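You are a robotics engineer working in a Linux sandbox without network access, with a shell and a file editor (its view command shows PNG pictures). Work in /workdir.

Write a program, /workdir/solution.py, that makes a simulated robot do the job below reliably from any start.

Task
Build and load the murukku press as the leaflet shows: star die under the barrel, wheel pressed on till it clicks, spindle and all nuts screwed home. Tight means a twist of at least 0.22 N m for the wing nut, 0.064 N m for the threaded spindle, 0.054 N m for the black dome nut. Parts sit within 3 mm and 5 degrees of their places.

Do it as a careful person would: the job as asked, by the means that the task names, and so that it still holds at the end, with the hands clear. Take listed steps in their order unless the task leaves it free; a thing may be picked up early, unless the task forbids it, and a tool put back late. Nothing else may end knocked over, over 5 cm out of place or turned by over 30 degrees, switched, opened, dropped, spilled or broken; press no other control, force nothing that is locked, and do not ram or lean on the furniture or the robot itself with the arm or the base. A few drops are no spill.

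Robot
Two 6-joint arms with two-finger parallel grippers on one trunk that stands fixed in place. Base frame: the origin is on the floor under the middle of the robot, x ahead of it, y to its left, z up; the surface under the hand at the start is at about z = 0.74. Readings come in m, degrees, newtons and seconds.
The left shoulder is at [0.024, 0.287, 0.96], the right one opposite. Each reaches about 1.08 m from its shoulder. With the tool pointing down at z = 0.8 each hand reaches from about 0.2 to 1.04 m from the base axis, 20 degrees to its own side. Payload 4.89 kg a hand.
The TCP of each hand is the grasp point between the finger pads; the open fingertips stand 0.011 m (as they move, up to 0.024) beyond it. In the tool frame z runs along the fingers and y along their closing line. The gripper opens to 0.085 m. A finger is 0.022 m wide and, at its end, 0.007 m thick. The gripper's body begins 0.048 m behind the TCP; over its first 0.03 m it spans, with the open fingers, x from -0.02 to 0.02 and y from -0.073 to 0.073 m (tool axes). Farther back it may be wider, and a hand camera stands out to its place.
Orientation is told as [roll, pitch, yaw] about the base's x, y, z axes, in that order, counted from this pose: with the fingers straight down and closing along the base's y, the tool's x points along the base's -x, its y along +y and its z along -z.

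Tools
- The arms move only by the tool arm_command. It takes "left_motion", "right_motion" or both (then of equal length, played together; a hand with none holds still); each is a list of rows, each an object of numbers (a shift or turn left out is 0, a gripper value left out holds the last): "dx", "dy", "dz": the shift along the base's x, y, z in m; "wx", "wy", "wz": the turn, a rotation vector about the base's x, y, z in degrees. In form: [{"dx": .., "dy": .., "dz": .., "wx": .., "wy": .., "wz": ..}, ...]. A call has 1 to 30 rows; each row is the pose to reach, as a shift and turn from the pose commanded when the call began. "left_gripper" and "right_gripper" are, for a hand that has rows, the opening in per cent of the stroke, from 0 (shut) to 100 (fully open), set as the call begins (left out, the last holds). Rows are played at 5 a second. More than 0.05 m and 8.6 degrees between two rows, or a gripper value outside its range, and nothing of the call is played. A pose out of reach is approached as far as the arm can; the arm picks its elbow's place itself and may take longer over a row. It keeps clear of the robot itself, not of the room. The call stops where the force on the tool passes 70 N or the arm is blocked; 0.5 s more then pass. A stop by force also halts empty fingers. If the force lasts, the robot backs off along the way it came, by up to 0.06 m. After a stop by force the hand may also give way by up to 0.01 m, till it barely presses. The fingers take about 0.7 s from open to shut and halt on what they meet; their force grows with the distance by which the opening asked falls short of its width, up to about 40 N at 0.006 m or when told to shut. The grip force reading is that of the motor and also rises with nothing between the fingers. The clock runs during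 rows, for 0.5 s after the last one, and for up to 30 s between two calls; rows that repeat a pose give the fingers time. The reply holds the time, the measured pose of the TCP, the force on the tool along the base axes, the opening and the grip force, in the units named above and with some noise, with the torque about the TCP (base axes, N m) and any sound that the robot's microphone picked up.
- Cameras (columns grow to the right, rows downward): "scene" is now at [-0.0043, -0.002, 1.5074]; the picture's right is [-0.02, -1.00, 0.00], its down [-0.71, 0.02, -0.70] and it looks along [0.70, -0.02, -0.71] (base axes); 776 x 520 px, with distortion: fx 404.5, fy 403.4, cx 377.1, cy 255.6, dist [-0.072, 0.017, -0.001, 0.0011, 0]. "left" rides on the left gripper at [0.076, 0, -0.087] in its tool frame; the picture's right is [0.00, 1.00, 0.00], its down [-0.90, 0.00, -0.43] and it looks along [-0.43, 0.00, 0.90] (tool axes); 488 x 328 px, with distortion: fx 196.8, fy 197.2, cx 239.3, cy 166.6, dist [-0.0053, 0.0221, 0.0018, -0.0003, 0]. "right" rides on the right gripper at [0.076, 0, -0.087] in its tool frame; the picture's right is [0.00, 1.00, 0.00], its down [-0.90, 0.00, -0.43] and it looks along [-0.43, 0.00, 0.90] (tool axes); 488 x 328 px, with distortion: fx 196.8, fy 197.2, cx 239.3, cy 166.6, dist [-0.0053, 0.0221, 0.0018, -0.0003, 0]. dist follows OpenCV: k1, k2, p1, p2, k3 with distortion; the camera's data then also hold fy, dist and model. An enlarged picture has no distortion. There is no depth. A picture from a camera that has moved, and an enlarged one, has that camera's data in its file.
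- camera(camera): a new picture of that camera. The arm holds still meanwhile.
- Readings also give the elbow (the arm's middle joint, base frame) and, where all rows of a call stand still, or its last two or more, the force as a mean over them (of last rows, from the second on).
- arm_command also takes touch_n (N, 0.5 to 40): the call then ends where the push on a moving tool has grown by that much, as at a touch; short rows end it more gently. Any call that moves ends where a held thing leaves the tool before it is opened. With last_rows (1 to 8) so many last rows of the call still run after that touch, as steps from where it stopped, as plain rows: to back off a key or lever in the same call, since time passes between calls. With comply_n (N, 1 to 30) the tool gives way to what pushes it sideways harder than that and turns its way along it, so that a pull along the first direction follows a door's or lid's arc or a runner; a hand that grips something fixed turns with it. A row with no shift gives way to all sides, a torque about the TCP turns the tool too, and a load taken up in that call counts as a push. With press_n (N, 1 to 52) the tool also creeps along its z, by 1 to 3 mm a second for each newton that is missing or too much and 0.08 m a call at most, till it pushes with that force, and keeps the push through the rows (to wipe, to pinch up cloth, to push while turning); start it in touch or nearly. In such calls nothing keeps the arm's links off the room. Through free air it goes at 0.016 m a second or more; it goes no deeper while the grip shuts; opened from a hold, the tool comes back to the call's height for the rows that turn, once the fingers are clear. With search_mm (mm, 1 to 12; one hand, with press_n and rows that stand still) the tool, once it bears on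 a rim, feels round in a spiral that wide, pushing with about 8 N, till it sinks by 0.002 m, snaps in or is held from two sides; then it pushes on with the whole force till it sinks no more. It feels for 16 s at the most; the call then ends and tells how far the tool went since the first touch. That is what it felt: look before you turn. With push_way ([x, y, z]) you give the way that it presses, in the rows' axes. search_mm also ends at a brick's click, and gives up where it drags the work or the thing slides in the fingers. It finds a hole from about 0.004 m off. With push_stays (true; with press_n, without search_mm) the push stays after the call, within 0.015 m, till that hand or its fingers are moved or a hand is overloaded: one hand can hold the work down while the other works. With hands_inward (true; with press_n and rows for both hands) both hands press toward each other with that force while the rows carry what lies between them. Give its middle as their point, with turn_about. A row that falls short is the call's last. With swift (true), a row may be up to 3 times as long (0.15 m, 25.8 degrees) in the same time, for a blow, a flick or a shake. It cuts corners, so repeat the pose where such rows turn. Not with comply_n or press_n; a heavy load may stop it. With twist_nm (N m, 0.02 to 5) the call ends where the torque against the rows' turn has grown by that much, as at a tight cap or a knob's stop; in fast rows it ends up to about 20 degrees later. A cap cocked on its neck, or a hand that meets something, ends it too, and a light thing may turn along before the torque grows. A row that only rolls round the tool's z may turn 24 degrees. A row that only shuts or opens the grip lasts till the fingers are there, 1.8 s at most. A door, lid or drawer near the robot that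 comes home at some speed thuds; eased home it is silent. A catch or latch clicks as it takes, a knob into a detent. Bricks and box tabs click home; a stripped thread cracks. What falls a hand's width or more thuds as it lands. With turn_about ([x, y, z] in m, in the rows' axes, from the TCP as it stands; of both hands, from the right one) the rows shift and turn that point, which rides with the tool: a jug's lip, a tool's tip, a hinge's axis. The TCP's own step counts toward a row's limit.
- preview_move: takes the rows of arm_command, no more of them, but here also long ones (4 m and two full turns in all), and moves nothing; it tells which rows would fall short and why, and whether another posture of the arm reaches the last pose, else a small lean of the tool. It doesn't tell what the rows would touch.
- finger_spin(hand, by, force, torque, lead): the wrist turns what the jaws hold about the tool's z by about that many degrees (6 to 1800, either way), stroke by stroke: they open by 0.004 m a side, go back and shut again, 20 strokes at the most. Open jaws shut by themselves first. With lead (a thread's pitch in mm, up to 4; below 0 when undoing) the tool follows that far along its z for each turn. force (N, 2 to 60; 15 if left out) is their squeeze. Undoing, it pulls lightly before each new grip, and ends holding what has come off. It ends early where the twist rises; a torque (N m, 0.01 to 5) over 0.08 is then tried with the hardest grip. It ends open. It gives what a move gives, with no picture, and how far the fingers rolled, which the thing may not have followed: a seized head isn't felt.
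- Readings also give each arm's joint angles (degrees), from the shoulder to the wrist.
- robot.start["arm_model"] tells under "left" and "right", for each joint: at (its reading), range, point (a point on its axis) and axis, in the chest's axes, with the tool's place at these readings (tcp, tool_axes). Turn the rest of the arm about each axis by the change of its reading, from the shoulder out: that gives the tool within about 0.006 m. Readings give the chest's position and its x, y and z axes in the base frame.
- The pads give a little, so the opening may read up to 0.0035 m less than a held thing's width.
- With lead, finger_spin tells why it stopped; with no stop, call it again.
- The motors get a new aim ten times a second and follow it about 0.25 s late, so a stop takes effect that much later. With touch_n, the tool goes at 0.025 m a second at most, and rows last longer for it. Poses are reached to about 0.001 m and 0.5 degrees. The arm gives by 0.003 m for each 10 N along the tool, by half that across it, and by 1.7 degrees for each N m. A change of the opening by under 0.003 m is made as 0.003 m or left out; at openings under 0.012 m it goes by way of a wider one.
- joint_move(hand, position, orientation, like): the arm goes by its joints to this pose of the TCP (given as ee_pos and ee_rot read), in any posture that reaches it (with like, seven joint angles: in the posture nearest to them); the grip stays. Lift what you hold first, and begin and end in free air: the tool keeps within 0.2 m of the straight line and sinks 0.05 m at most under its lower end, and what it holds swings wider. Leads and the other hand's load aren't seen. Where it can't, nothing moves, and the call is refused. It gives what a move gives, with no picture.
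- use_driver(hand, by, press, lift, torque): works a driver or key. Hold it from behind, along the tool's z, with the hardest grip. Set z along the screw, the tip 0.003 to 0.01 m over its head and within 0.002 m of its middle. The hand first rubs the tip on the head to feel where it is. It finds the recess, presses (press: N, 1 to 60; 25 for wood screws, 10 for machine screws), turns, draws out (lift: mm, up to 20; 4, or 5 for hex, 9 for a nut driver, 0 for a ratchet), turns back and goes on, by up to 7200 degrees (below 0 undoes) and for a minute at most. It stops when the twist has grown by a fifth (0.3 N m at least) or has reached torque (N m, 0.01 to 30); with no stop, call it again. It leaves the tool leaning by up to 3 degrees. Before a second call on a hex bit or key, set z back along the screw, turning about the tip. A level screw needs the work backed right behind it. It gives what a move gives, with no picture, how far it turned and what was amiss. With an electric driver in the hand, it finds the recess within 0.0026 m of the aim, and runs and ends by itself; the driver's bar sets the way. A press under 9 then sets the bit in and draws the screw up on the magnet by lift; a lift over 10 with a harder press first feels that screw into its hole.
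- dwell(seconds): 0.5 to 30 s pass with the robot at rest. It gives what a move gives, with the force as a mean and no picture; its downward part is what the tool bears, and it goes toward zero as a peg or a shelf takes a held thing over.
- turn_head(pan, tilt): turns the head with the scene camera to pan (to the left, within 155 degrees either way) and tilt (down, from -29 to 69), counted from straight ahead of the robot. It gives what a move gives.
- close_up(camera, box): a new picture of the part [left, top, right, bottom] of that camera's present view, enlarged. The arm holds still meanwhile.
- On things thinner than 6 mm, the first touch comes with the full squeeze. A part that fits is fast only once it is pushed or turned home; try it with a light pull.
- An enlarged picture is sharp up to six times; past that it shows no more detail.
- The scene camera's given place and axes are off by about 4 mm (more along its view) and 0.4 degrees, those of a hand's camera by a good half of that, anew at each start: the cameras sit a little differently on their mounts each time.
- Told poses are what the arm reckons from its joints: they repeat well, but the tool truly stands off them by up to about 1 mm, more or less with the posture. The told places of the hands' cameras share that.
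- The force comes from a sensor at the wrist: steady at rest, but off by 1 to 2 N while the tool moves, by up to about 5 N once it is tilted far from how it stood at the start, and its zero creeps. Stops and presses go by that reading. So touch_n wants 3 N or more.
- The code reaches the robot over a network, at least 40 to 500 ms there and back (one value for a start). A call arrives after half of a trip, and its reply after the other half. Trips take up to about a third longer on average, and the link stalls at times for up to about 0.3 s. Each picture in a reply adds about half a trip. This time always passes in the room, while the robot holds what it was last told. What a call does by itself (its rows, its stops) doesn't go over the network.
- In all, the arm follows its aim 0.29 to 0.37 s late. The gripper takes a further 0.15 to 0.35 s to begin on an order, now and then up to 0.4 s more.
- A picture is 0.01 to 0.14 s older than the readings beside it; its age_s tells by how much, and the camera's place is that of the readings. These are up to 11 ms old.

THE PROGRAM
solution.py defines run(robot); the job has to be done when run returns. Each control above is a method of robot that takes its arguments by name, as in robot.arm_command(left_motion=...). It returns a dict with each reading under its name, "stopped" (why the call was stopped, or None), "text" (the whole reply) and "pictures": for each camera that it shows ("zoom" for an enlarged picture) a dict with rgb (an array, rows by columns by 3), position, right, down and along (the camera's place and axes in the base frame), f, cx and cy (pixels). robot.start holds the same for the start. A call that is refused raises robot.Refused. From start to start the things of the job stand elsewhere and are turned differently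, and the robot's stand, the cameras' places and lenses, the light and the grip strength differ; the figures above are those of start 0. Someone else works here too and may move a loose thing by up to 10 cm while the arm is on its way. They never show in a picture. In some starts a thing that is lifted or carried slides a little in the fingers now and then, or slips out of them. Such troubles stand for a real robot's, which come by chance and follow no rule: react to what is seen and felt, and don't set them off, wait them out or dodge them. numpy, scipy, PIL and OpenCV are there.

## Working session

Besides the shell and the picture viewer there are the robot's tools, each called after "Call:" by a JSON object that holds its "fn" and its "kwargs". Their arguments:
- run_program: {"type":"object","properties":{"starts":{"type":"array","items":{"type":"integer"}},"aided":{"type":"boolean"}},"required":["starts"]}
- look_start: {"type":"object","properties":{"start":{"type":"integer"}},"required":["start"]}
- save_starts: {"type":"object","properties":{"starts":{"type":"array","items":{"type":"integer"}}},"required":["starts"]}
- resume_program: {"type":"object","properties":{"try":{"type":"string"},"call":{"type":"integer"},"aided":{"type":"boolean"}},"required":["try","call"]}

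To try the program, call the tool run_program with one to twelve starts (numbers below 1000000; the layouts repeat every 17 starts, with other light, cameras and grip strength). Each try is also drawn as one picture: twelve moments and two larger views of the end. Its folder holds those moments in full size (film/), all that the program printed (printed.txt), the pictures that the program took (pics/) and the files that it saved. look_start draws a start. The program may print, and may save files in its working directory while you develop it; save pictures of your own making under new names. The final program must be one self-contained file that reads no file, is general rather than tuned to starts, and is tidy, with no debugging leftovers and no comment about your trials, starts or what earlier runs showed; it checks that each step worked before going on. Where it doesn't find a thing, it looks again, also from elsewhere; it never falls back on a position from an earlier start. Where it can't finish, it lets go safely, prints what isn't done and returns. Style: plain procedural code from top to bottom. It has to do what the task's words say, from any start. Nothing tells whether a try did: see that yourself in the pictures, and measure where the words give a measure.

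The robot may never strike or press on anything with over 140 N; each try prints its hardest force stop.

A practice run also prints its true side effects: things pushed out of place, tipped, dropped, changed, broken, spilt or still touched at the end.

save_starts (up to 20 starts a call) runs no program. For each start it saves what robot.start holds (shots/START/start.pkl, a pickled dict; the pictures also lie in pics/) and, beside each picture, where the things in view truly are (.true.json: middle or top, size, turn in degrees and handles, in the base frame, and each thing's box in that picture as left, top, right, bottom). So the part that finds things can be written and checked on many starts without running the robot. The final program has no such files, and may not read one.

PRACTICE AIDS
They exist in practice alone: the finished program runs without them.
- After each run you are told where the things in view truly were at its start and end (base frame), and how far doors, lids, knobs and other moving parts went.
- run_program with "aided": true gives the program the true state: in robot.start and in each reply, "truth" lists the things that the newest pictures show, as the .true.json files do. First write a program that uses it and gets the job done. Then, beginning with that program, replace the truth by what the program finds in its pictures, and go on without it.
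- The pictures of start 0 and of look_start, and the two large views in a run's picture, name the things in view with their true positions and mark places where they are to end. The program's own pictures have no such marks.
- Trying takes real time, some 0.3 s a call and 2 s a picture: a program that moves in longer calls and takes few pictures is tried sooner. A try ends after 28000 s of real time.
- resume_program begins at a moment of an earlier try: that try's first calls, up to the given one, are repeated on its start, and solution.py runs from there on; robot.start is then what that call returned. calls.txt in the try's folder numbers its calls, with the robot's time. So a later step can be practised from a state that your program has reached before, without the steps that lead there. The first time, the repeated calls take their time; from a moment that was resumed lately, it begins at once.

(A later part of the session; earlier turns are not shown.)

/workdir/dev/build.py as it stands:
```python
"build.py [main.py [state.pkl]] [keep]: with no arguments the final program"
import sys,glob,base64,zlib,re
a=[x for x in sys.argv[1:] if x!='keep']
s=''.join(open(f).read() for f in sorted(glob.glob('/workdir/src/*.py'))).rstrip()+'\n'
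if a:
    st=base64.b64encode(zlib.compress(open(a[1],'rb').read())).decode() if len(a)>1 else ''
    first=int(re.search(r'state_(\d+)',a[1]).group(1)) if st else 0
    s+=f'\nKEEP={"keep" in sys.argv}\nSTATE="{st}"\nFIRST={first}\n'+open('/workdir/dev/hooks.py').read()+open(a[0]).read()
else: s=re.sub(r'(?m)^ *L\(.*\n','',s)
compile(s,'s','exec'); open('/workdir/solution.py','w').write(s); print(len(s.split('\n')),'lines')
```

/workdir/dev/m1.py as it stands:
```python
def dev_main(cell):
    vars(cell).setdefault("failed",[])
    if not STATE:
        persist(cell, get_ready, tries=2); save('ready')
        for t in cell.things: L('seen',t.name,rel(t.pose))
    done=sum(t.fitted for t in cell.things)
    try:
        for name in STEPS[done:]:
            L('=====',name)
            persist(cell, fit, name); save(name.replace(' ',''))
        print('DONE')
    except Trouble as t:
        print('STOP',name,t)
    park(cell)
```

```bash
cd /workdir && cat src/i_screw.py src/j_job.py; cat dev/hooks.py
```

```text
# ---------------------------------------------------------------- screwing and pressing

def thread(pitch, torque, opening, winged=False, turns=6):
    """A thread of this pitch (mm), to be done up till the twist has grown by torque;
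    between strokes the fingers open to opening (mm)."""
    return SimpleNamespace(pitch=pitch * MM, length=turns * pitch * MM, degrees=360 * turns, torque=torque,
                           opening=opening * MM, winged=winged)


def free_turn(plan, way):
    """How far the arm can turn the part from its goal, anticlockwise for way 1 and clockwise for -1."""
    goal = shift(*plan.place.way_in[-1]) @ plan.goal
    blocked = (a for a in range(5, 360, 5) if joints_for(plan.hand, goal @ turn(Z, way * a) @ plan.grasp) is None)
    return max(next(blocked, 360) - 10, 0)


def stroke(cell, screw, end, width=None, step=22, pause=0, **options):
    """Turns the hand about the screw's axis till it stands at end (degrees clockwise). With the fingers
    shut it follows the thread down, and the turn is counted. Gives the reason for a stop."""
    plan, idle = cell.held, bool(width)
    step = step if angle(plan.grasp[:3, 2], -Z) < 1 else min(step, 8)

    def tool_at(degrees):
        turned = screw.turned + (0 if idle else degrees - screw.at)
        return screw.axis @ turn(Z, -degrees) @ shift(z=-min(screw.pitch * turned / 360, screw.length)) @ plan.grasp

    poses = [tool_at(degrees) for degrees in np.linspace(screw.at, end, int(abs(end - screw.at) / step) + 2)]
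    stop = follow(cell, plan.hand, [cell.aim[plan.hand]] * (width is not None) + poses + poses[-1:] * pause, width, **options)
    tool = tool_of(cell, plan.hand)
    reached = wrap(heading(tool_at(0)[:3, 1]) - heading(tool[:3, 1]) - 170) + 170
    if idle and stop:
        raise Trouble(f"the hand was stopped while turning back ({stop})")
    if not idle:
        if not holds_something(cell):
            raise Trouble(f"the fingers don't hold the {plan.thing.name}")
        screw.axis = shift(*0.5 * (tool - tool_at(reached))[:2, 3]) @ screw.axis
        screw.turned += reached - screw.at
        L('stroke', f'{reached:.0f} {screw.turned:.0f}', rel(tool @ inverse(plan.grasp)), stop and stop[:20], cell.now[plan.hand+'_torque'])
    screw.at = reached
    return stop


def has_taken(cell):
    """A light pull tells whether the thread holds the part."""
    hand = cell.held.hand
    slack, pulls = tool_of(cell, hand), []
    for rise in (0.8, 3.3):
        play(cell, hand, [shift(z=rise * MM) @ slack] * 4)
        pulls.append(-cell.now[hand + "_force"][2])
    L('pull', pulls)
    play(cell, hand, [slack] * 2)
    return pulls[1] - pulls[0] > 2.5


def start_thread(cell):
    """Sets the held part on its thread and turns it under a light push till the thread takes it."""
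    plan = cell.held
    plan.goal = plan.goal @ turn(Z, free_turn(plan, 1))
    for _ in range(3):
        goal = bring(cell)
        lower(cell, goal)
        axis = moved_to(goal, (*held_pose(cell)[:2, 3], goal[2, 3]))
        screw = SimpleNamespace(**vars(plan.place.thread), axis=axis, at=0, turned=0)
        stroke(cell, screw, min(free_turn(plan, -1), 180), step=8, twist_nm=0.25, press_n=5, push_way=[0, 0, -1])
        if has_taken(cell):
            return screw
        stroke(cell, screw, 0)
        slide(cell, plan.hand, shift(*plan.place.way_in[-1]) @ goal @ plan.grasp, step=5 * MM)
    raise Trouble(f"the thread doesn't take the {plan.thing.name}")


def take_anew(cell, screw):
    """Lets go of a part that stands in its thread and takes it again, if the arm can do so more upright."""
    thing = cell.held.thing
    plan = plan_move(cell, thing, [seat(screw.axis, [0], way_in=[(0, 0, 0)], thread=screw, back_off=SHORT_BACK_OFF)])
    if plan and angle(plan.grasp[:3, 2], -Z) < angle(cell.held.grasp[:3, 2], -Z) - 4:
        let_go(cell)
        plan.goal = screw.axis = screw.axis @ turn(Z, free_turn(plan, 1))
        tool = screw.axis @ shift(z=-screw.pitch * screw.turned / 360) @ plan.grasp
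        travel(cell, plan.hand, tool @ shift(z=-SHORT_BACK_OFF), screw.opening)
        slide(cell, plan.hand, tool, step=5 * MM)
        cell.held, screw.at = plan, 0


def twist_at(cell, screw, end, width=None):
    """Turns the hand to end and reads the twist there."""
    stroke(cell, screw, end, width, step=22 if width else 10, pause=3)
    return cell.now[cell.held.hand + "_torque"] @ screw.axis[:3, 2]


def turn_home(cell, screw):
    """Turns the part in quick strokes till it is nearly home, then step by step till the twist is well over the one
    that is wanted. On a round part the pads slide before the twist gets too great."""
    span, near = free_turn(cell.held, -1), screw.degrees - 30
    lap, guard = (180, {"twist_nm": 0.2}) if screw.winged else (span, {})
    while screw.turned < near - 5:
        if screw.at > lap - 2:
            stroke(cell, screw, screw.at - lap, screw.opening)
        if stroke(cell, screw, min(lap, screw.at + near - screw.turned), 0, **guard):
            break
    while screw.turned < screw.degrees + 720:
        zero, twists = twist_at(cell, screw, screw.at % 180 if screw.winged else 0, screw.opening), [0, 0]
        set_width(cell, cell.held.hand, 0)
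        while screw.at < span - 20:
            step = 20 if not screw.winged else 10 if twists[-1] < 0.07 else 4
            twists.append(twist_at(cell, screw, screw.at + step) - zero)
            L('twist', f'{screw.turned:.0f} {twists[-1]:.2f}')
            if (twists[-1] if screw.winged else np.median(twists[-3:])) > screw.torque:
                if screw.turned < screw.degrees - 270:
                    raise Trouble(f"the {cell.held.thing.name} has stuck before it is home")
                return
    raise Trouble(f"the {cell.held.thing.name} doesn't get tight")


def screw_in(cell):
    thing, screw = cell.held.thing, start_thread(cell)
    thing.pose, thing.lift, cell.held.aloft = screw.axis, 0, False
    try:
        if not screw.winged:
            take_anew(cell, screw)
        turn_home(cell, screw)
    except Trouble as trouble:
        raise DeadEnd(trouble)
    thing.pose = screw.axis @ turn(Z, -screw.at) @ shift(z=-screw.length)
    let_go(cell)


def clicked(cell):
    return "snap" in cell.heard or "click" in cell.heard


def press_on(cell, plan):
    """The fingertips press on the wheel's hub, astride the spindle's end, till it clicks."""
    hand, gap, tool = plan.hand, 13 * MM, moved_to(plan.goal @ plan.grasp, (0, 0, 0))
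    tips = apply(tool, np.concatenate([apply(frame, FINGER_POINTS) for frame in finger_frames(gap)]))
    lowest = tips[tips[:, 2] < tips[:, 2].min() + 0.5 * MM].mean(0)
    tool = moved_to(tool, apply(plan.thing.pose, (0, 0, 18 * MM)) - lowest)
    slide(cell, hand, shift(z=15 * MM) @ tool, width=gap)
    cell.heard = ""
    slide(cell, hand, shift(z=-3 * MM) @ tool, step=3 * MM, touch_n=4)
    for force in (22, 30, 38):
        if not clicked(cell):
            play(cell, hand, [cell.aim[hand]] * 8, press_n=force, push_way=[0, 0, -1])
    slide(cell, hand, shift(z=20 * MM) @ tool)
    if not clicked(cell):
        raise Trouble("the wheel doesn't click")


# ---------------------------------------------------------------- the job

STEPS = ("catch pan", "steel die", "steel die", "star die", "barrel", "dough", "piston", "sleeve", "sleeve", "bridge",
         "washer", "washer", "wing nut", "wing nut", "spindle", "wheel", "dome nut")


def new_cell(robot):
    cell = SimpleNamespace(robot=robot, now=robot.start, lens={hand: np.eye(4) for hand in HANDS}, base=None,
                           things=[], mistaken=[], failed=[], held=None, heard="")
    cell.aim = {hand: tool_of(cell, hand) for hand in HANDS}
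    return cell


def on_base(cell, x, y, z):
    return cell.base @ shift(x * MM, y * MM, z * MM)


def over(cell, name, z):
    """The place at height z over the middle of a part that is fitted."""
    host = [thing for thing in cell.things if thing.name == name and thing.fitted][-1]
    return moved_to(cell.base, (*middle_of(host)[:2], cell.base[2, 3] + z * MM))


def within_reach(pose, height):
    """The pose, leaned toward the robot by no more than a hand needs to reach this height (mm) on its axis."""
    leaned = (pose @ turn(Y, -lean) for lean in np.arange(0, 2.6, 0.5))
    return next((pose for pose in leaned if any(
        joints_for(hand, pose @ shift(z=height * MM) @ DOWN) is not None for hand in HANDS)), pose)


def place_for(cell, thing):
    """The part's seat in the press."""
    side = SIDES[sum(other.fitted and other.name == thing.name for other in cell.things) % 2]
    low = [(-25, 0, 12), (0, 0, 9)]
    if thing.name == "catch pan":
        return seat(on_base(cell, -8, 0, PLATE_TOP), [0], slack=3, way_in=[(-90, 0, 17), (0, 0, 16), (0, 0, 6)])
    if thing.name == "steel die":
        return seat(on_base(cell, 0, SIDE_RING_Y if thing.slotted else -SIDE_RING_Y, PLATE_TOP),
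                    (0, 180) if thing.slotted else ALL_ROUND, entry=3, drop=1, grips=1)
    if thing.name == "star die":
        return seat(on_base(cell, 0, 0, DECK_TOP), entry=4, drop=1, grips=1)
    if thing.name == "barrel":
        return seat(over(cell, "star die", 55), entry=9, slack=2.5)
    if thing.name == "dough":
        return seat(over(cell, "barrel", 55), entry=62, drop=46)
    if thing.name == "piston":
        return seat(over(cell, "barrel", 91), entry=26, drop=3)
    if thing.name == "sleeve":
        return seat(on_base(cell, 0, side * STUD_Y, DECK_TOP), entry=108, drop=2, slack=2.5)
    if thing.name == "bridge":
        return seat(on_base(cell, 0, 0, 136), (0, 180), entry=24, slack=2.5)
    if thing.name == "washer":
        return seat(on_base(cell, 0, side * STUD_Y, 148), entry=12, drop=6)
    if thing.name == "wing nut":
        return seat(within_reach(on_base(cell, 0, side * STUD_Y, 157.5), 44), entry=3, slack=2, tilts=[0], grips=1, way_in=low,
                    back_off=SHORT_BACK_OFF, thread=thread(1.25, 0.33, 48, winged=True))
    if thing.name == "spindle":
        return seat(on_base(cell, 0, 0, 139), entry=19, slack=3.5, way_in=[(-25, 0, 31), (0, 0, 26)],
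                    back_off=SHORT_BACK_OFF, thread=thread(2, 0.085, 36))
    if thing.name == "wheel":
        return seat(on_base(cell, 0, 0, 200.3), entry=24, slack=2.5, grips=1, way_in=[(-25, 0, 34), (0, 0, 30)],
                    back_off=SHORT_BACK_OFF)
    return seat(on_base(cell, 0, 0, 224), slack=2.5, grips=1, way_in=low, back_off=SHORT_BACK_OFF, thread=thread(1, 0.08, 32))


def free_spots(cell, thing):
    """A few clear places on the front of the board, away from the pan's way in."""
    radius, tree = KINDS[thing.name].radius, obstacles(cell, [thing])
    spots = MM * np.array([(x, y, 0) for x in range(-200, -90, 15) for y in range(-390, 391, 15)])
    if not any(other.fitted for other in cell.things):
        spots = spots[np.abs(spots[:, 1]) > radius + 80 * MM]
    spots = apply(cell.base, spots)
    spots = spots[on_board(cell, spots, radius + 10 * MM)]
    room = tree.query(spots + 10 * MM * Z)[0] - radius
    merit = np.minimum(room, 60 * MM) - 0.05 * np.linalg.norm(spots - thing.pose[:3, 3], axis=1)
    chosen = []
    for i in np.argsort(-merit):
        if room[i] > 15 * MM and all(np.linalg.norm(spots[i] - other) > 0.1 for other in chosen):
            chosen.append(spots[i])
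    return chosen[:4]


def upright_seats(cell, thing):
    if thing.name == "spindle":
        return []
    return [seat(moved_to(cell.base, spot), range(0, 360, 30), slack=3, tilts=ANY_TILT) for spot in free_spots(cell, thing)]


def tilted_seats(cell, thing, tilt, headings, roll=0):
    """Places at which the part touches the ground at this tilt, with its top toward one of the headings."""
    part = KINDS[thing.name]
    return [seat(resting(cell, part, spot, turn(Z, way + 90) @ turn(X, tilt) @ turn(Z, roll)),
                 (0, 180) if part.spin == 180 else ALL_ROUND, slack=3, tilts=ANY_TILT)
            for spot in free_spots(cell, thing) for way in headings]


def lying_seats(cell, thing):
    lying = KINDS[thing.name].lying
    return tilted_seats(cell, thing, lying, (180, 140, 220)) if lying else []


def plan_tipping(cell, thing):
    """A move that turns a capsized part so far over that it tips the right way when it is let go;
    if there's no room for that, one that takes it to a clear place as it lies."""
    tilt = angle(thing.pose[:3, 2], Z)
    for goal, rough in itertools.product((30, 50, 70, tilt), (False, True)):
        if tilt - goal > 45 or goal == tilt and not thing.placed:
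            places = [place for roll in (0, 90)[:1 + (KINDS[thing.name].spin == 180)]
                      for place in tilted_seats(cell, thing, goal, (0, 60, -60, 120, -120), roll)]
            if plan := plan_move(cell, thing, places, rough=rough):
                return plan
    return None


def leads_on(cell, thing, place, seats):
    """Whether the part, set down at this place, could be taken on to one of the seats."""
    twin = SimpleNamespace(**vars(thing) | {"pose": place.pose, "lift": LIFT})
    return plan_move(cell, twin, seats, [thing]) is not None


def plan_set_down(cell, thing, seats):
    """A move to a place from which the part can be taken to the seats, at once or after standing it up there."""
    for rough, places in itertools.product((False, True), (upright_seats(cell, thing), lying_seats(cell, thing))):
        for _ in range(4):
            plan = plan_move(cell, thing, places, rough=rough)
            if plan and (leads_on(cell, thing, plan.place, seats) or plan.goal[2, 2] < 0.9
                         and leads_on(cell, thing, plan.place, upright_seats(cell, thing))):
                return plan
            places = [place for place in places if place is not plan.place] if plan else []
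    return None


def plan_away(cell, thing, without=()):
    """Any move to a clear place."""
    plans = (plan_move(cell, thing, places, without, rough) for rough, places in itertools.product(
        (False, True), (upright_seats(cell, thing), lying_seats(cell, thing))))
    return next((plan for plan in plans if plan), None)


def plan_clearing(cell, thing, seats):
    """A move that takes a loose part out of this one's way."""
    ends = np.array([middle_of(thing), seats[0].pose[:3, 3] + seats[0].way_in[0]])
    near = sorted((other for other in cell.things if not other.fitted and other is not thing),
                  key=lambda other: np.linalg.norm((ends - middle_of(other))[:, :2], axis=1).min())[:3]
    for count, other in enumerate(near, 1):
        if plan_move(cell, thing, seats, near[:count]) or thing.pose[2, 2] < 0.9 and plan_away(cell, thing, near[:count]):
            if not inspect(cell, other):
                forget(cell, other)
                raise Trouble(f"the {other.name} isn't where it was")
            return plan_away(cell, other)
    return None


def known_well(thing):
    """The barrel's ends can be told apart only when it stands, and the spindle's tip is sure only when it lies level."""
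    if thing.name == "barrel":
        return thing.pose[2, 2] > 0.8
    return thing.name != "spindle" or thing.level or thing.placed


def take_up(cell, name):
    """Takes up a part in a grasp that suits its seat. If need be it is first stood up or brought nearer,
    or another is moved out of its way."""
    for _ in range(6):
        thing = find(cell, name)
        seats = [place_for(cell, thing)]
        plan = plan_move(cell, thing, seats) if known_well(thing) else None
        if plan:
            L('plan',plan.hand,f'{plan.cost:.2f}',rel(thing.pose@plan.grasp),'->',rel(plan.goal@plan.grasp))
            pick(cell, plan)
            return plan
        plan = plan_set_down(cell, thing, seats) or plan_clearing(cell, thing, seats) or plan_tipping(cell, thing)
        if not plan:
            forget(cell, thing)
            break
        L('setdown plan',plan.thing.name,plan.hand,f'{plan.cost:.2f}',rel(plan.thing.pose@plan.grasp),'->',rel(plan.goal@plan.grasp),'part',rel(plan.goal))
        pick(cell, plan)
        set_down(cell)
    raise Trouble(f"there is no way to take the {name}")


def push_pan_home(cell, hand, pan):
    """The shut fingers push the pan by its tab till it meets the back stop."""
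    before, behind = (moved_to(tool_of(cell, hand), on_base(cell, x, 0, 50)[:3, 3]) for x in (-87, -64))
    slide(cell, hand, shift(z=25 * MM) @ before, width=0)
    slide(cell, hand, before)
    for _ in range(2):
        if np.linalg.norm(tool_of(cell, hand)[:3, 3] - behind[:3, 3]) > 6 * MM:
            slide(cell, hand, behind, step=3 * MM, touch_n=4)
    slide(cell, hand, before, shift(z=40 * MM) @ before)
    pan.pose = on_base(cell, 0, 0, PLATE_TOP)


def slipped_out(cell):
    return cell.held and cell.held.aloft and not holds_something(cell)


def fit(cell, name):
    """One step of the leaflet. A part that slips out over its seat may well have dropped into it."""
    plan = take_up(cell, name)
    try:
        screw_in(cell) if plan.place.thread else put(cell)
    except Trouble:
        if not slipped_out(cell) or np.linalg.norm((held_pose(cell) - plan.goal)[:2, 3]) > 30 * MM:
            raise
        note_place(plan)
        let_go(cell)
        if plan.place.thread or name in ("catch pan", "wheel"):
            raise
    if name == "catch pan":
        push_pan_home(cell, plan.hand, plan.thing)
    if name == "wheel":
        press_on(cell, plan)
    elif not plan.place.thread and not seated(cell, plan.thing):
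        raise Trouble(f"the {name} isn't seen to sit right")
    plan.thing.fitted = True


def put_aside(cell):
    """Takes the held part out of the press and sets it down on a clear place."""
    plan = cell.held
    if plan.way_out:
        tool = tool_of(cell, plan.hand)
        slide(cell, plan.hand, moved_to(tool, (*tool[:2, 3], plan.way_out[0][2, 3])), step=6 * MM)
        slide(cell, plan.hand, *[moved_to(tool, pose[:3, 3]) for pose in plan.way_out])
    tree = obstacles(cell, [plan.thing])
    for places in (upright_seats(cell, plan.thing), lying_seats(cell, plan.thing)):
        choices = [(leaving(cell, tree, plan.hand, place, goal @ plan.grasp, plan.width), place, goal)
                   for place, goal in open_goals(cell, plan.thing, places)]
        cost, place, goal = min(choices, key=lambda choice: choice[0], default=(np.inf, None, None))
        if cost < np.inf and holds_something(cell):
            plan.place, plan.goal, plan.way_out = place, goal, []
            return set_down(cell)


def recover(cell):
    """After trouble: leaves what the hand holds in a safe place and draws back."""
    for _ in range(2):
        try:
            if cell.held and cell.held.aloft and holds_something(cell):
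                put_aside(cell)
            break
        except Trouble as trouble:
            L('put_aside failed', trouble)
            continue
    if slipped_out(cell):
        forget(cell, cell.held.thing)
    if cell.held:
        let_go(cell)


def persist(cell, step, *details, tries=7):
    """Does a step, and again after trouble."""
    for tries_left in reversed(range(tries)):
        try:
            return step(cell, *details)
        except Exception as trouble:
            L('TROUBLE', trouble, '' if isinstance(trouble, Trouble) else 'CRASH ' + traceback.format_exc())
            recover(cell)
            if not tries_left or isinstance(trouble, DeadEnd):
                raise


def park(cell):
    for hand in HANDS:
        travel(cell, hand, PARKED[hand])


def run(robot):
    cell, done = new_cell(robot), 0
    try:
        persist(cell, get_ready, tries=2)
        for name in STEPS:
            persist(cell, fit, name)
            done += 1
        print("The press is built and loaded.")
    except Exception as trouble:
        print(f"Stopped because {trouble}. Not fitted: {', '.join(STEPS[done:])}.")
    try:
        if cell.base is not None:
            park(cell)
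    except Trouble as trouble:
        print(f"The hands aren't parked, because {trouble}.")

# ======== DEV HOOKS
import pickle,time,base64,os,zlib,json
np.set_printoptions(precision=2,suppress=True,linewidth=170)
_D=SimpleNamespace(cell=None,n=0,log=open('log.txt','w'),rec=[],k=0,truth={},moves=open('moves.txt','w'))
def L(*a):
    print(f"[{_D.n}|{_D.cell.now['time']:.0f}s]" if _D.cell else '',*a,file=_D.log,flush=True)
def rel(T):
    R=inverse(_D.cell.base)@T if getattr(_D.cell,'base',None) is not None else T
    return f"{(R[:3,3]*1000).round(1)} tilt {angle(R[:3,2],Z):.1f} dir {heading(R[:3,2]):.0f} yaw {heading(R[:3,0]):.0f}"
class _Robot:
    def __init__(s,r): s.r=r; s.start=r.start; s.Refused=r.Refused
    def __getattr__(s,k):
        def f(**a):
            r=getattr(s.r,k)(**a); _D.n+=1
            if r.get('truth'): _D.truth[_D.n]=r['truth']
            if k=='arm_command': print(_D.n,json.dumps([a,{x:r[x] for x in r if x.endswith(('ee_pos','ee_rot','stopped','text'))}]),file=_D.moves,flush=True)
            if k not in('close_up','camera','preview_move'):
                h='left' if 'left_motion' in a or a.get('hand')=='left' else 'right'
                o={x:y for x,y in a.items() if 'motion' not in x}
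                if r['stopped'] or set(o)-{h+'_gripper'} or len(a.get(h+'_motion',[]))==1 or 'sound' in r['text'].lower() or 'heard' in r['text'].lower():
                    b=_D.cell.base[:3,3] if getattr(_D.cell,'base',None) is not None else 0
                    extra=[l for l in r['text'].split('\n') if not l.startswith(('time','left','right','chest','head'))]
                    L('   >',k[:3],h[0],len(a.get(h+'_motion',[])),{x.replace(h+'_',''):np.round(y,3).tolist() for x,y in o.items()},((np.array(r[h+'_ee_pos'])-b)*1000).round(1),np.array(r[h+'_ee_rot']),'F',np.array(r[h+'_force']),'T',np.array(r[h+'_torque']),'w',round(r[h+'_width']*1000,1),r[h+'_grasp_force'],' '.join(extra).replace('the force on the tool changed by as much as was asked','TOUCH').split('; the commanded pose')[0][:400] if 'search_mm' not in a and 'press_n' not in a else ' '.join(extra)[:500])
            return r
        return f
_locate=locate
def locate(views,shape,guesses,offsets,*a,**k):
    t0=time.time(); res=_locate(views,shape,guesses,offsets,*a,**k)
    who=sys._getframe(1).f_code.co_name
    if who not in('candidates','spot_parts'):
        name=([n for n,p in KINDS.items() if p.shape is shape]+['-'])[0].replace('steel ','')
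        L(' locate',who,name,rel(res[0]),f'share {res[2]:.2f} moved {np.linalg.norm(res[0][:3,3]-guesses[0][:3,3])*1000:.1f}mm {angle(res[0][:3,2],guesses[0][:3,2]):.1f}deg {time.time()-t0:.1f}s')
        ims=[]
        for v in views[:3]:
            im=v['rgb'].copy(); _,px,_=outline_in(v,shape,res[0],6)
            for u,w in px: cv2.circle(im,(int(round(u*8)),int(round(w*8))),6,(0,255,0),-1,cv2.LINE_AA,3)
            ims.append(cv2.resize(im,(488,327)))
        _D.k+=1; cv2.imwrite(f'fit_{_D.n:04d}_{_D.k:03d}_{who}_{name.replace(" ","")}.jpg',np.hstack(ims)[:,:,::-1])
        if KEEP: _D.rec.append((who,name,[{x:v[x] for x in('rgb','eye','f','centre')}|{'blocks':v['blocks']} for v in views],guesses[0],res[0],res[2],_D.n))
    return res
import sys,traceback
def save(tag):
    c=_D.cell; pickle.dump({k:v for k,v in vars(c).items() if k not in('robot','now','fixed')},open(f'state_{_D.n:04d}_{tag}.pkl','wb'))
def dev_cell(robot):
    c=new_cell(_Robot(robot)); _D.cell=c
    if STATE:
        vars(c).update(pickle.loads(zlib.decompress(base64.b64decode(STATE)))); note_fixtures(c); _D.n=FIRST
        for t in c.things: vars(t).update({'placed':False,'lift':LIFT}|vars(t))
        if c.held: vars(c.held).update({'aloft':True,'way_out':[],'bite':1}|vars(c.held))
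    return c
def run(robot):
    c=dev_cell(robot)
    try: dev_main(c)
    except Exception: L(traceback.format_exc()); print(traceback.format_exc()[-150:])
    finally:
        if KEEP: pickle.dump(_D.rec,open('rec.pkl','wb'))
        if _D.truth: pickle.dump(_D.truth,open('truth.pkl','wb'))
```

```bash
cd /workdir && python3 dev/build.py dev/m1.py && cp -r src dev/src_043
```

```text
2083 lines
```

Call:
{"fn": "run_program", "kwargs": {"starts": [17,21,29,30,31,32]}}

```text
start 17: the program ran to its end; ended at 1741 s after 669 calls; force stops 0; side effects: none; picture: runs/043_start17/film.png
truly, at the start (base frame, m): catch pan middle [0.639, 0.227, 0.767], turned 93.0 degrees; brass star die middle [0.596, -0.018, 0.758], turned -88.0 degrees; spare steel die middle [0.699, 0.103, 0.758], turned 6.0 degrees; spare steel die middle [0.793, -0.435, 0.756], turned 137.0 degrees; brass barrel middle [0.775, 0.423, 0.783], turned -137.0 degrees; dough log middle [0.604, 0.371, 0.77], turned -42.0 degrees; piston middle [0.904, 0.127, 0.77], turned -93.0 degrees; green bridge bar middle [0.765, 0.295, 0.773], turned -90.0 degrees; pillar sleeve middle [0.865, -0.21, 0.794], turned -90.0 degrees; thick washer middle [0.785, -0.21, 0.763], turned -90.0 degrees; pillar sleeve middle [0.865, -0.265, 0.794], turned -90.0 degrees; thick washer middle [0.785, -0.265, 0.763], turned -90.0 degrees; wing nut middle [0.601, -0.318, 0.76], turned 54.0 degrees; wing nut middle [0.718, -0.395, 0.76], turned -171.0 degrees; threaded spindle middle [0.856, -0.307, 0.763], turned -17.0 degrees; red hand wheel middle [0.597, -0.182, 0.761], turned -10.0 degrees
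truly, at the end (base frame, m): catch pan middle [0.802, 0.0, 0.775], turned -89.0 degrees; brass star die middle [0.806, 0.001, 0.81], turned -72.0 degrees; spare steel die middle [0.806, 0.116, 0.766], turned 90.0 degrees; spare steel die middle [0.805, -0.115, 0.766], turned 158.0 degrees; brass barrel middle [0.805, 0.001, 0.838], turned -137.0 degrees; dough log middle [0.806, 0.001, 0.825], turned -38.0 degrees; piston middle [0.805, 0.0, 0.861], turned -114.0 degrees; green bridge bar middle [0.806, 0.001, 0.899], turned -90.0 degrees; pillar sleeve middle [0.806, 0.058, 0.846], turned -90.0 degrees; thick washer middle [0.806, 0.058, 0.901], turned -90.0 degrees; pillar sleeve middle [0.806, -0.058, 0.846], turned -87.0 degrees; thick washer middle [0.805, -0.058, 0.901], turned -94.0 degrees; wing nut middle [0.805, -0.058, 0.912], turned 150.0 degrees; wing nut middle [0.806, 0.058, 0.912], turned -39.0 degrees; threaded spindle middle [0.806, 0.001, 0.928], turned -72.0 degrees; red hand wheel middle [0.806, 0.001, 0.961], turned -15.0 degrees
DONE

start 21: the program ran to its end; ended at 2722 s after 1043 calls; force stops 0; side effects: none; picture: runs/043_start21/film.png
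truly, at the start (base frame, m): catch pan middle [0.719, 0.428, 0.767], turned -81.0 degrees; brass star die middle [0.922, 0.29, 0.758], turned 3.0 degrees; spare steel die middle [0.729, 0.138, 0.758], turned 18.0 degrees; spare steel die middle [0.655, -0.194, 0.758], turned -131.0 degrees; brass barrel middle [0.864, 0.419, 0.783], turned 50.0 degrees; dough log middle [0.726, 0.047, 0.77], turned -68.0 degrees; piston middle [0.984, 0.005, 0.764], turned -25.0 degrees; green bridge bar middle [0.815, 0.295, 0.773], turned -90.0 degrees; pillar sleeve middle [0.915, -0.21, 0.794], turned -90.0 degrees; thick washer middle [0.835, -0.21, 0.763], turned -90.0 degrees; pillar sleeve middle [0.915, -0.265, 0.794], turned -90.0 degrees; thick washer middle [0.835, -0.265, 0.763], turned -90.0 degrees; wing nut middle [0.665, 0.053, 0.76], turned -152.0 degrees; wing nut middle [0.677, -0.046, 0.76], turned 133.0 degrees; threaded spindle middle [0.743, -0.191, 0.765], turned 138.0 degrees; red hand wheel middle [0.757, -0.332, 0.761], turned 147.0 degrees
truly, at the end (base frame, m): catch pan middle [0.851, 0.001, 0.775], turned -89.0 degrees; brass star die middle [0.855, 0.0, 0.81], turned 2.0 degrees; spare steel die middle [0.855, 0.116, 0.766], turned 89.0 degrees; spare steel die middle [0.855, -0.116, 0.766], turned -123.0 degrees; brass barrel middle [0.855, -0.001, 0.838], turned 51.0 degrees; dough log middle [0.854, 0.0, 0.825], turned -59.0 degrees; piston middle [0.854, -0.001, 0.861], turned -21.0 degrees; green bridge bar middle [0.854, 0.001, 0.899], turned -90.0 degrees; pillar sleeve middle [0.855, 0.059, 0.846], turned -93.0 degrees; thick washer middle [0.855, 0.059, 0.901], turned -93.0 degrees; pillar sleeve middle [0.855, -0.058, 0.846],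 turned -93.0 degrees; thick washer middle [0.855, -0.058, 0.901], turned -94.0 degrees; wing nut middle [0.714, -0.045, 0.76], turned -130.0 degrees; wing nut middle [0.855, 0.058, 0.912], turned -60.0 degrees; threaded spindle middle [0.743, -0.192, 0.765], turned -134.0 degrees; red hand wheel middle [0.757, -0.332, 0.761], turned 147.0 degrees
STOP wing nut there is no way to take the wing nut

start 29: the program ran to its end; ended at 1727 s after 652 calls; force stops 0; side effects: none; picture: runs/043_start29/film.png
truly, at the start (base frame, m): catch pan middle [0.614, 0.369, 0.767], turned -166.0 degrees; brass star die middle [0.593, 0.054, 0.758], turned -101.0 degrees; spare steel die middle [0.623, 0.243, 0.758], turned -100.0 degrees; spare steel die middle [0.915, -0.439, 0.755], turned 25.0 degrees; brass barrel middle [0.888, 0.302, 0.783], turned -110.0 degrees; dough log middle [0.894, 0.472, 0.76], turned -1.0 degrees; piston middle [0.882, 0.207, 0.77], turned -11.0 degrees; green bridge bar middle [0.765, 0.295, 0.773], turned -90.0 degrees; pillar sleeve middle [0.865, -0.21, 0.794], turned -90.0 degrees; thick washer middle [0.785, -0.21, 0.763], turned -90.0 degrees; pillar sleeve middle [0.865, -0.265, 0.794], turned -90.0 degrees; thick washer middle [0.785, -0.265, 0.763], turned -90.0 degrees; wing nut middle [0.588, -0.041, 0.76], turned -68.0 degrees; wing nut middle [0.929, -0.176, 0.749], turned 153.0 degrees; threaded spindle middle [0.731, -0.401, 0.763], turned 157.0 degrees; red hand wheel middle [0.61, -0.198, 0.761], turned -171.0 degrees
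truly, at the end (base frame, m): catch pan middle [0.802, 0.0, 0.775], turned -90.0 degrees; brass star die middle [0.806, 0.0, 0.81], turned -102.0 degrees; spare steel die middle [0.805, 0.116, 0.766], turned -90.0 degrees; spare steel die middle [0.804, -0.116, 0.766], turned 45.0 degrees; brass barrel middle [0.806, 0.0, 0.838], turned -109.0 degrees; piston middle [0.806, 0.0, 0.861], turned -12.0 degrees; green bridge bar middle [0.805, 0.0, 0.899], turned -90.0 degrees; pillar sleeve middle [0.805, 0.058, 0.846], turned -90.0 degrees; thick washer middle [0.805, 0.057, 0.901], turned -94.0 degrees; pillar sleeve middle [0.805, -0.058, 0.846], turned -88.0 degrees; thick washer middle [0.805, -0.058, 0.901], turned -90.0 degrees; wing nut middle [0.805, 0.058, 0.912], turned 115.0 degrees; wing nut middle [0.805, -0.058, 0.912], turned -35.0 degrees; threaded spindle middle [0.805, 0.0, 0.928], turned -49.0 degrees; red hand wheel middle [0.805, 0.0, 0.961], turned -165.0 degrees; black dome nut middle [0.805, 0.0, 0.979], turned 86.0 degrees
DONE

start 30: the program ran to its end; ended at 3171 s after 1097 calls; force stops 0; side effects: none; picture: runs/043_start30/film.png
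truly, at the start (base frame, m): catch pan middle [0.657, 0.426, 0.767], turned -96.0 degrees; brass star die middle [0.59, 0.202, 0.758], turned 30.0 degrees; spare steel die middle [0.572, 0.018, 0.757], turned 47.0 degrees; spare steel die middle [0.653, -0.309, 0.758], turned -173.0 degrees; brass barrel middle [0.866, 0.331, 0.783], turned -178.0 degrees; dough log middle [0.708, 0.306, 0.77], turned -151.0 degrees; piston middle [0.665, 0.092, 0.77], turned 140.0 degrees; green bridge bar middle [0.765, 0.345, 0.773], turned -90.0 degrees; pillar sleeve middle [0.865, -0.16, 0.794], turned -90.0 degrees; thick washer middle [0.785, -0.16, 0.763], turned -90.0 degrees; pillar sleeve middle [0.865, -0.215, 0.794], turned -90.0 degrees; thick washer middle [0.785, -0.215, 0.763], turned -90.0 degrees; wing nut middle [0.568, -0.378, 0.748], turned 115.0 degrees; wing nut middle [0.64, -0.207, 0.76], turned 175.0 degrees; threaded spindle middle [0.904, -0.302, 0.763], turned -117.0 degrees; red hand wheel middle [0.765, -0.387, 0.759], turned -125.0 degrees
truly, at the end (base frame, m): catch pan middle [0.802, 0.048, 0.775], turned -90.0 degrees; brass star die middle [0.804, 0.05, 0.81], turned 31.0 degrees; spare steel die middle [0.805, 0.166, 0.766], turned 90.0 degrees; spare steel die middle [0.805, -0.066, 0.766], turned -171.0 degrees; brass barrel middle [0.804, 0.049, 0.838], turned -179.0 degrees; dough log middle [0.805, 0.049, 0.825], turned -158.0 degrees; piston middle [0.805, 0.049, 0.861], turned 139.0 degrees; green bridge bar middle [0.804, 0.05, 0.899], turned -90.0 degrees; pillar sleeve middle [0.805, 0.108, 0.846], turned -87.0 degrees; thick washer middle [0.805, 0.108, 0.901], turned -85.0 degrees; pillar sleeve middle [0.805, -0.008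, 0.846], turned -87.0 degrees; thick washer middle [0.805, -0.009, 0.901], turned -92.0 degrees; wing nut middle [0.805, 0.108, 0.912], turned -59.0 degrees; wing nut middle [0.666, -0.31, 0.76], turned -131.0 degrees; threaded spindle middle [0.941, -0.329, 0.755], turned 131.0 degrees; red hand wheel middle [0.765, -0.388, 0.759], turned -126.0 degrees
STOP wing nut there is no way to take the wing nut

start 31: the program ran to its end; ended at 3104 s after 1106 calls; force stops 0; side effects: none; picture: runs/043_start31/film.png
truly, at the start (base frame, m): catch pan middle [0.576, -0.031, 0.767], turned -140.0 degrees; brass star die middle [0.527, 0.301, 0.758], turned -65.0 degrees; spare steel die middle [0.586, -0.233, 0.758], turned -147.0 degrees; spare steel die middle [0.56, -0.459, 0.758], turned -32.0 degrees; brass barrel middle [0.788, 0.193, 0.783], turned -60.0 degrees; dough log middle [0.645, 0.139, 0.77], turned -19.0 degrees; piston middle [0.606, 0.302, 0.77], turned 150.0 degrees; green bridge bar middle [0.715, 0.195, 0.773], turned -90.0 degrees; pillar sleeve middle [0.815, -0.31, 0.794], turned -90.0 degrees; thick washer middle [0.735, -0.31, 0.763], turned -90.0 degrees; pillar sleeve middle [0.815, -0.365, 0.794], turned -90.0 degrees; thick washer middle [0.735, -0.365, 0.763], turned -90.0 degrees; wing nut middle [0.534, -0.142, 0.76], turned -120.0 degrees; wing nut middle [0.657, -0.154, 0.76], turned 116.0 degrees; threaded spindle middle [0.773, -0.405, 0.763], turned -109.0 degrees; red hand wheel middle [0.535, -0.34, 0.761], turned -164.0 degrees
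truly, at the end (base frame, m): catch pan middle [0.752, -0.1, 0.775], turned -90.0 degrees; brass star die middle [0.755, -0.1, 0.81], turned -65.0 degrees; spare steel die middle [0.755, 0.015, 0.766], turned -91.0 degrees; spare steel die middle [0.755, -0.216, 0.766], turned -36.0 degrees; brass barrel middle [0.755, -0.099, 0.838], turned -55.0 degrees; dough log middle [0.755, -0.099, 0.825], turned -16.0 degrees; piston middle [0.755, -0.099, 0.861], turned 150.0 degrees; green bridge bar middle [0.755, -0.1, 0.899], turned -90.0 degrees; pillar sleeve middle [0.755, -0.042, 0.846], turned -86.0 degrees; thick washer middle [0.755, -0.042, 0.901], turned -94.0 degrees; pillar sleeve middle [0.755, -0.158, 0.846], turned -87.0 degrees; thick washer middle [0.754, -0.157, 0.901], turned -90.0 degrees; wing nut middle [0.601, -0.236, 0.76], turned -130.0 degrees; wing nut middle [0.755, -0.042, 0.912], turned -69.0 degrees; threaded spindle middle [0.773, -0.405, 0.763], turned -109.0 degrees; red hand wheel middle [0.535, -0.34, 0.761], turned -164.0 degrees
STOP wing nut there is no way to take the wing nut

start 32: the program ran to its end; ended at 1561 s after 610 calls; force stops 0; side effects: none; picture: runs/043_start32/film.png
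truly, at the start (base frame, m): catch pan middle [0.538, 0.505, 0.767], turned -1.0 degrees; brass star die middle [0.504, 0.31, 0.758], turned -32.0 degrees; spare steel die middle [0.516, 0.207, 0.758], turned 85.0 degrees; spare steel die middle [0.586, 0.042, 0.758], turned 102.0 degrees; brass barrel middle [0.583, 0.399, 0.783], turned -130.0 degrees; dough log middle [0.804, 0.241, 0.77], turned -93.0 degrees; piston middle [0.749, 0.418, 0.77], turned 112.0 degrees; green bridge bar middle [0.665, 0.395, 0.773], turned -90.0 degrees; pillar sleeve middle [0.765, -0.11, 0.794], turned -90.0 degrees; thick washer middle [0.685, -0.11, 0.763], turned -90.0 degrees; pillar sleeve middle [0.765, -0.165, 0.794], turned -90.0 degrees; thick washer middle [0.685, -0.165, 0.763], turned -90.0 degrees; wing nut middle [0.717, -0.223, 0.76], turned 29.0 degrees; wing nut middle [0.495, -0.112, 0.76], turned 32.0 degrees; threaded spindle middle [0.814, 0.041, 0.76], turned 0.0 degrees; red hand wheel middle [0.609, -0.197, 0.761], turned -4.0 degrees
truly, at the end (base frame, m): catch pan middle [0.701, 0.1, 0.775], turned -89.0 degrees; brass star die middle [0.706, 0.1, 0.81], turned -32.0 degrees; spare steel die middle [0.705, 0.216, 0.766], turned 90.0 degrees; spare steel die middle [0.704, -0.016, 0.766], turned 100.0 degrees; brass barrel middle [0.706, 0.1, 0.838], turned -129.0 degrees; dough log middle [0.707, 0.1, 0.825], turned -95.0 degrees; piston middle [0.706, 0.101, 0.861], turned 114.0 degrees; green bridge bar middle [0.705, 0.1, 0.899], turned -90.0 degrees; pillar sleeve middle [0.705, 0.157, 0.846], turned -88.0 degrees; thick washer middle [0.705, 0.159, 0.901], turned -94.0 degrees; pillar sleeve middle [0.705, 0.042, 0.846], turned -87.0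 degrees; thick washer middle [0.705, 0.043, 0.901], turned -92.0 degrees; wing nut middle [0.705, 0.158, 0.912], turned 169.0 degrees; wing nut middle [0.705, 0.042, 0.912], turned -62.0 degrees; threaded spindle middle [0.705, 0.1, 0.928], turned -25.0 degrees; red hand wheel middle [0.705, 0.1, 0.961], turned 0.0 degrees
DONE
```

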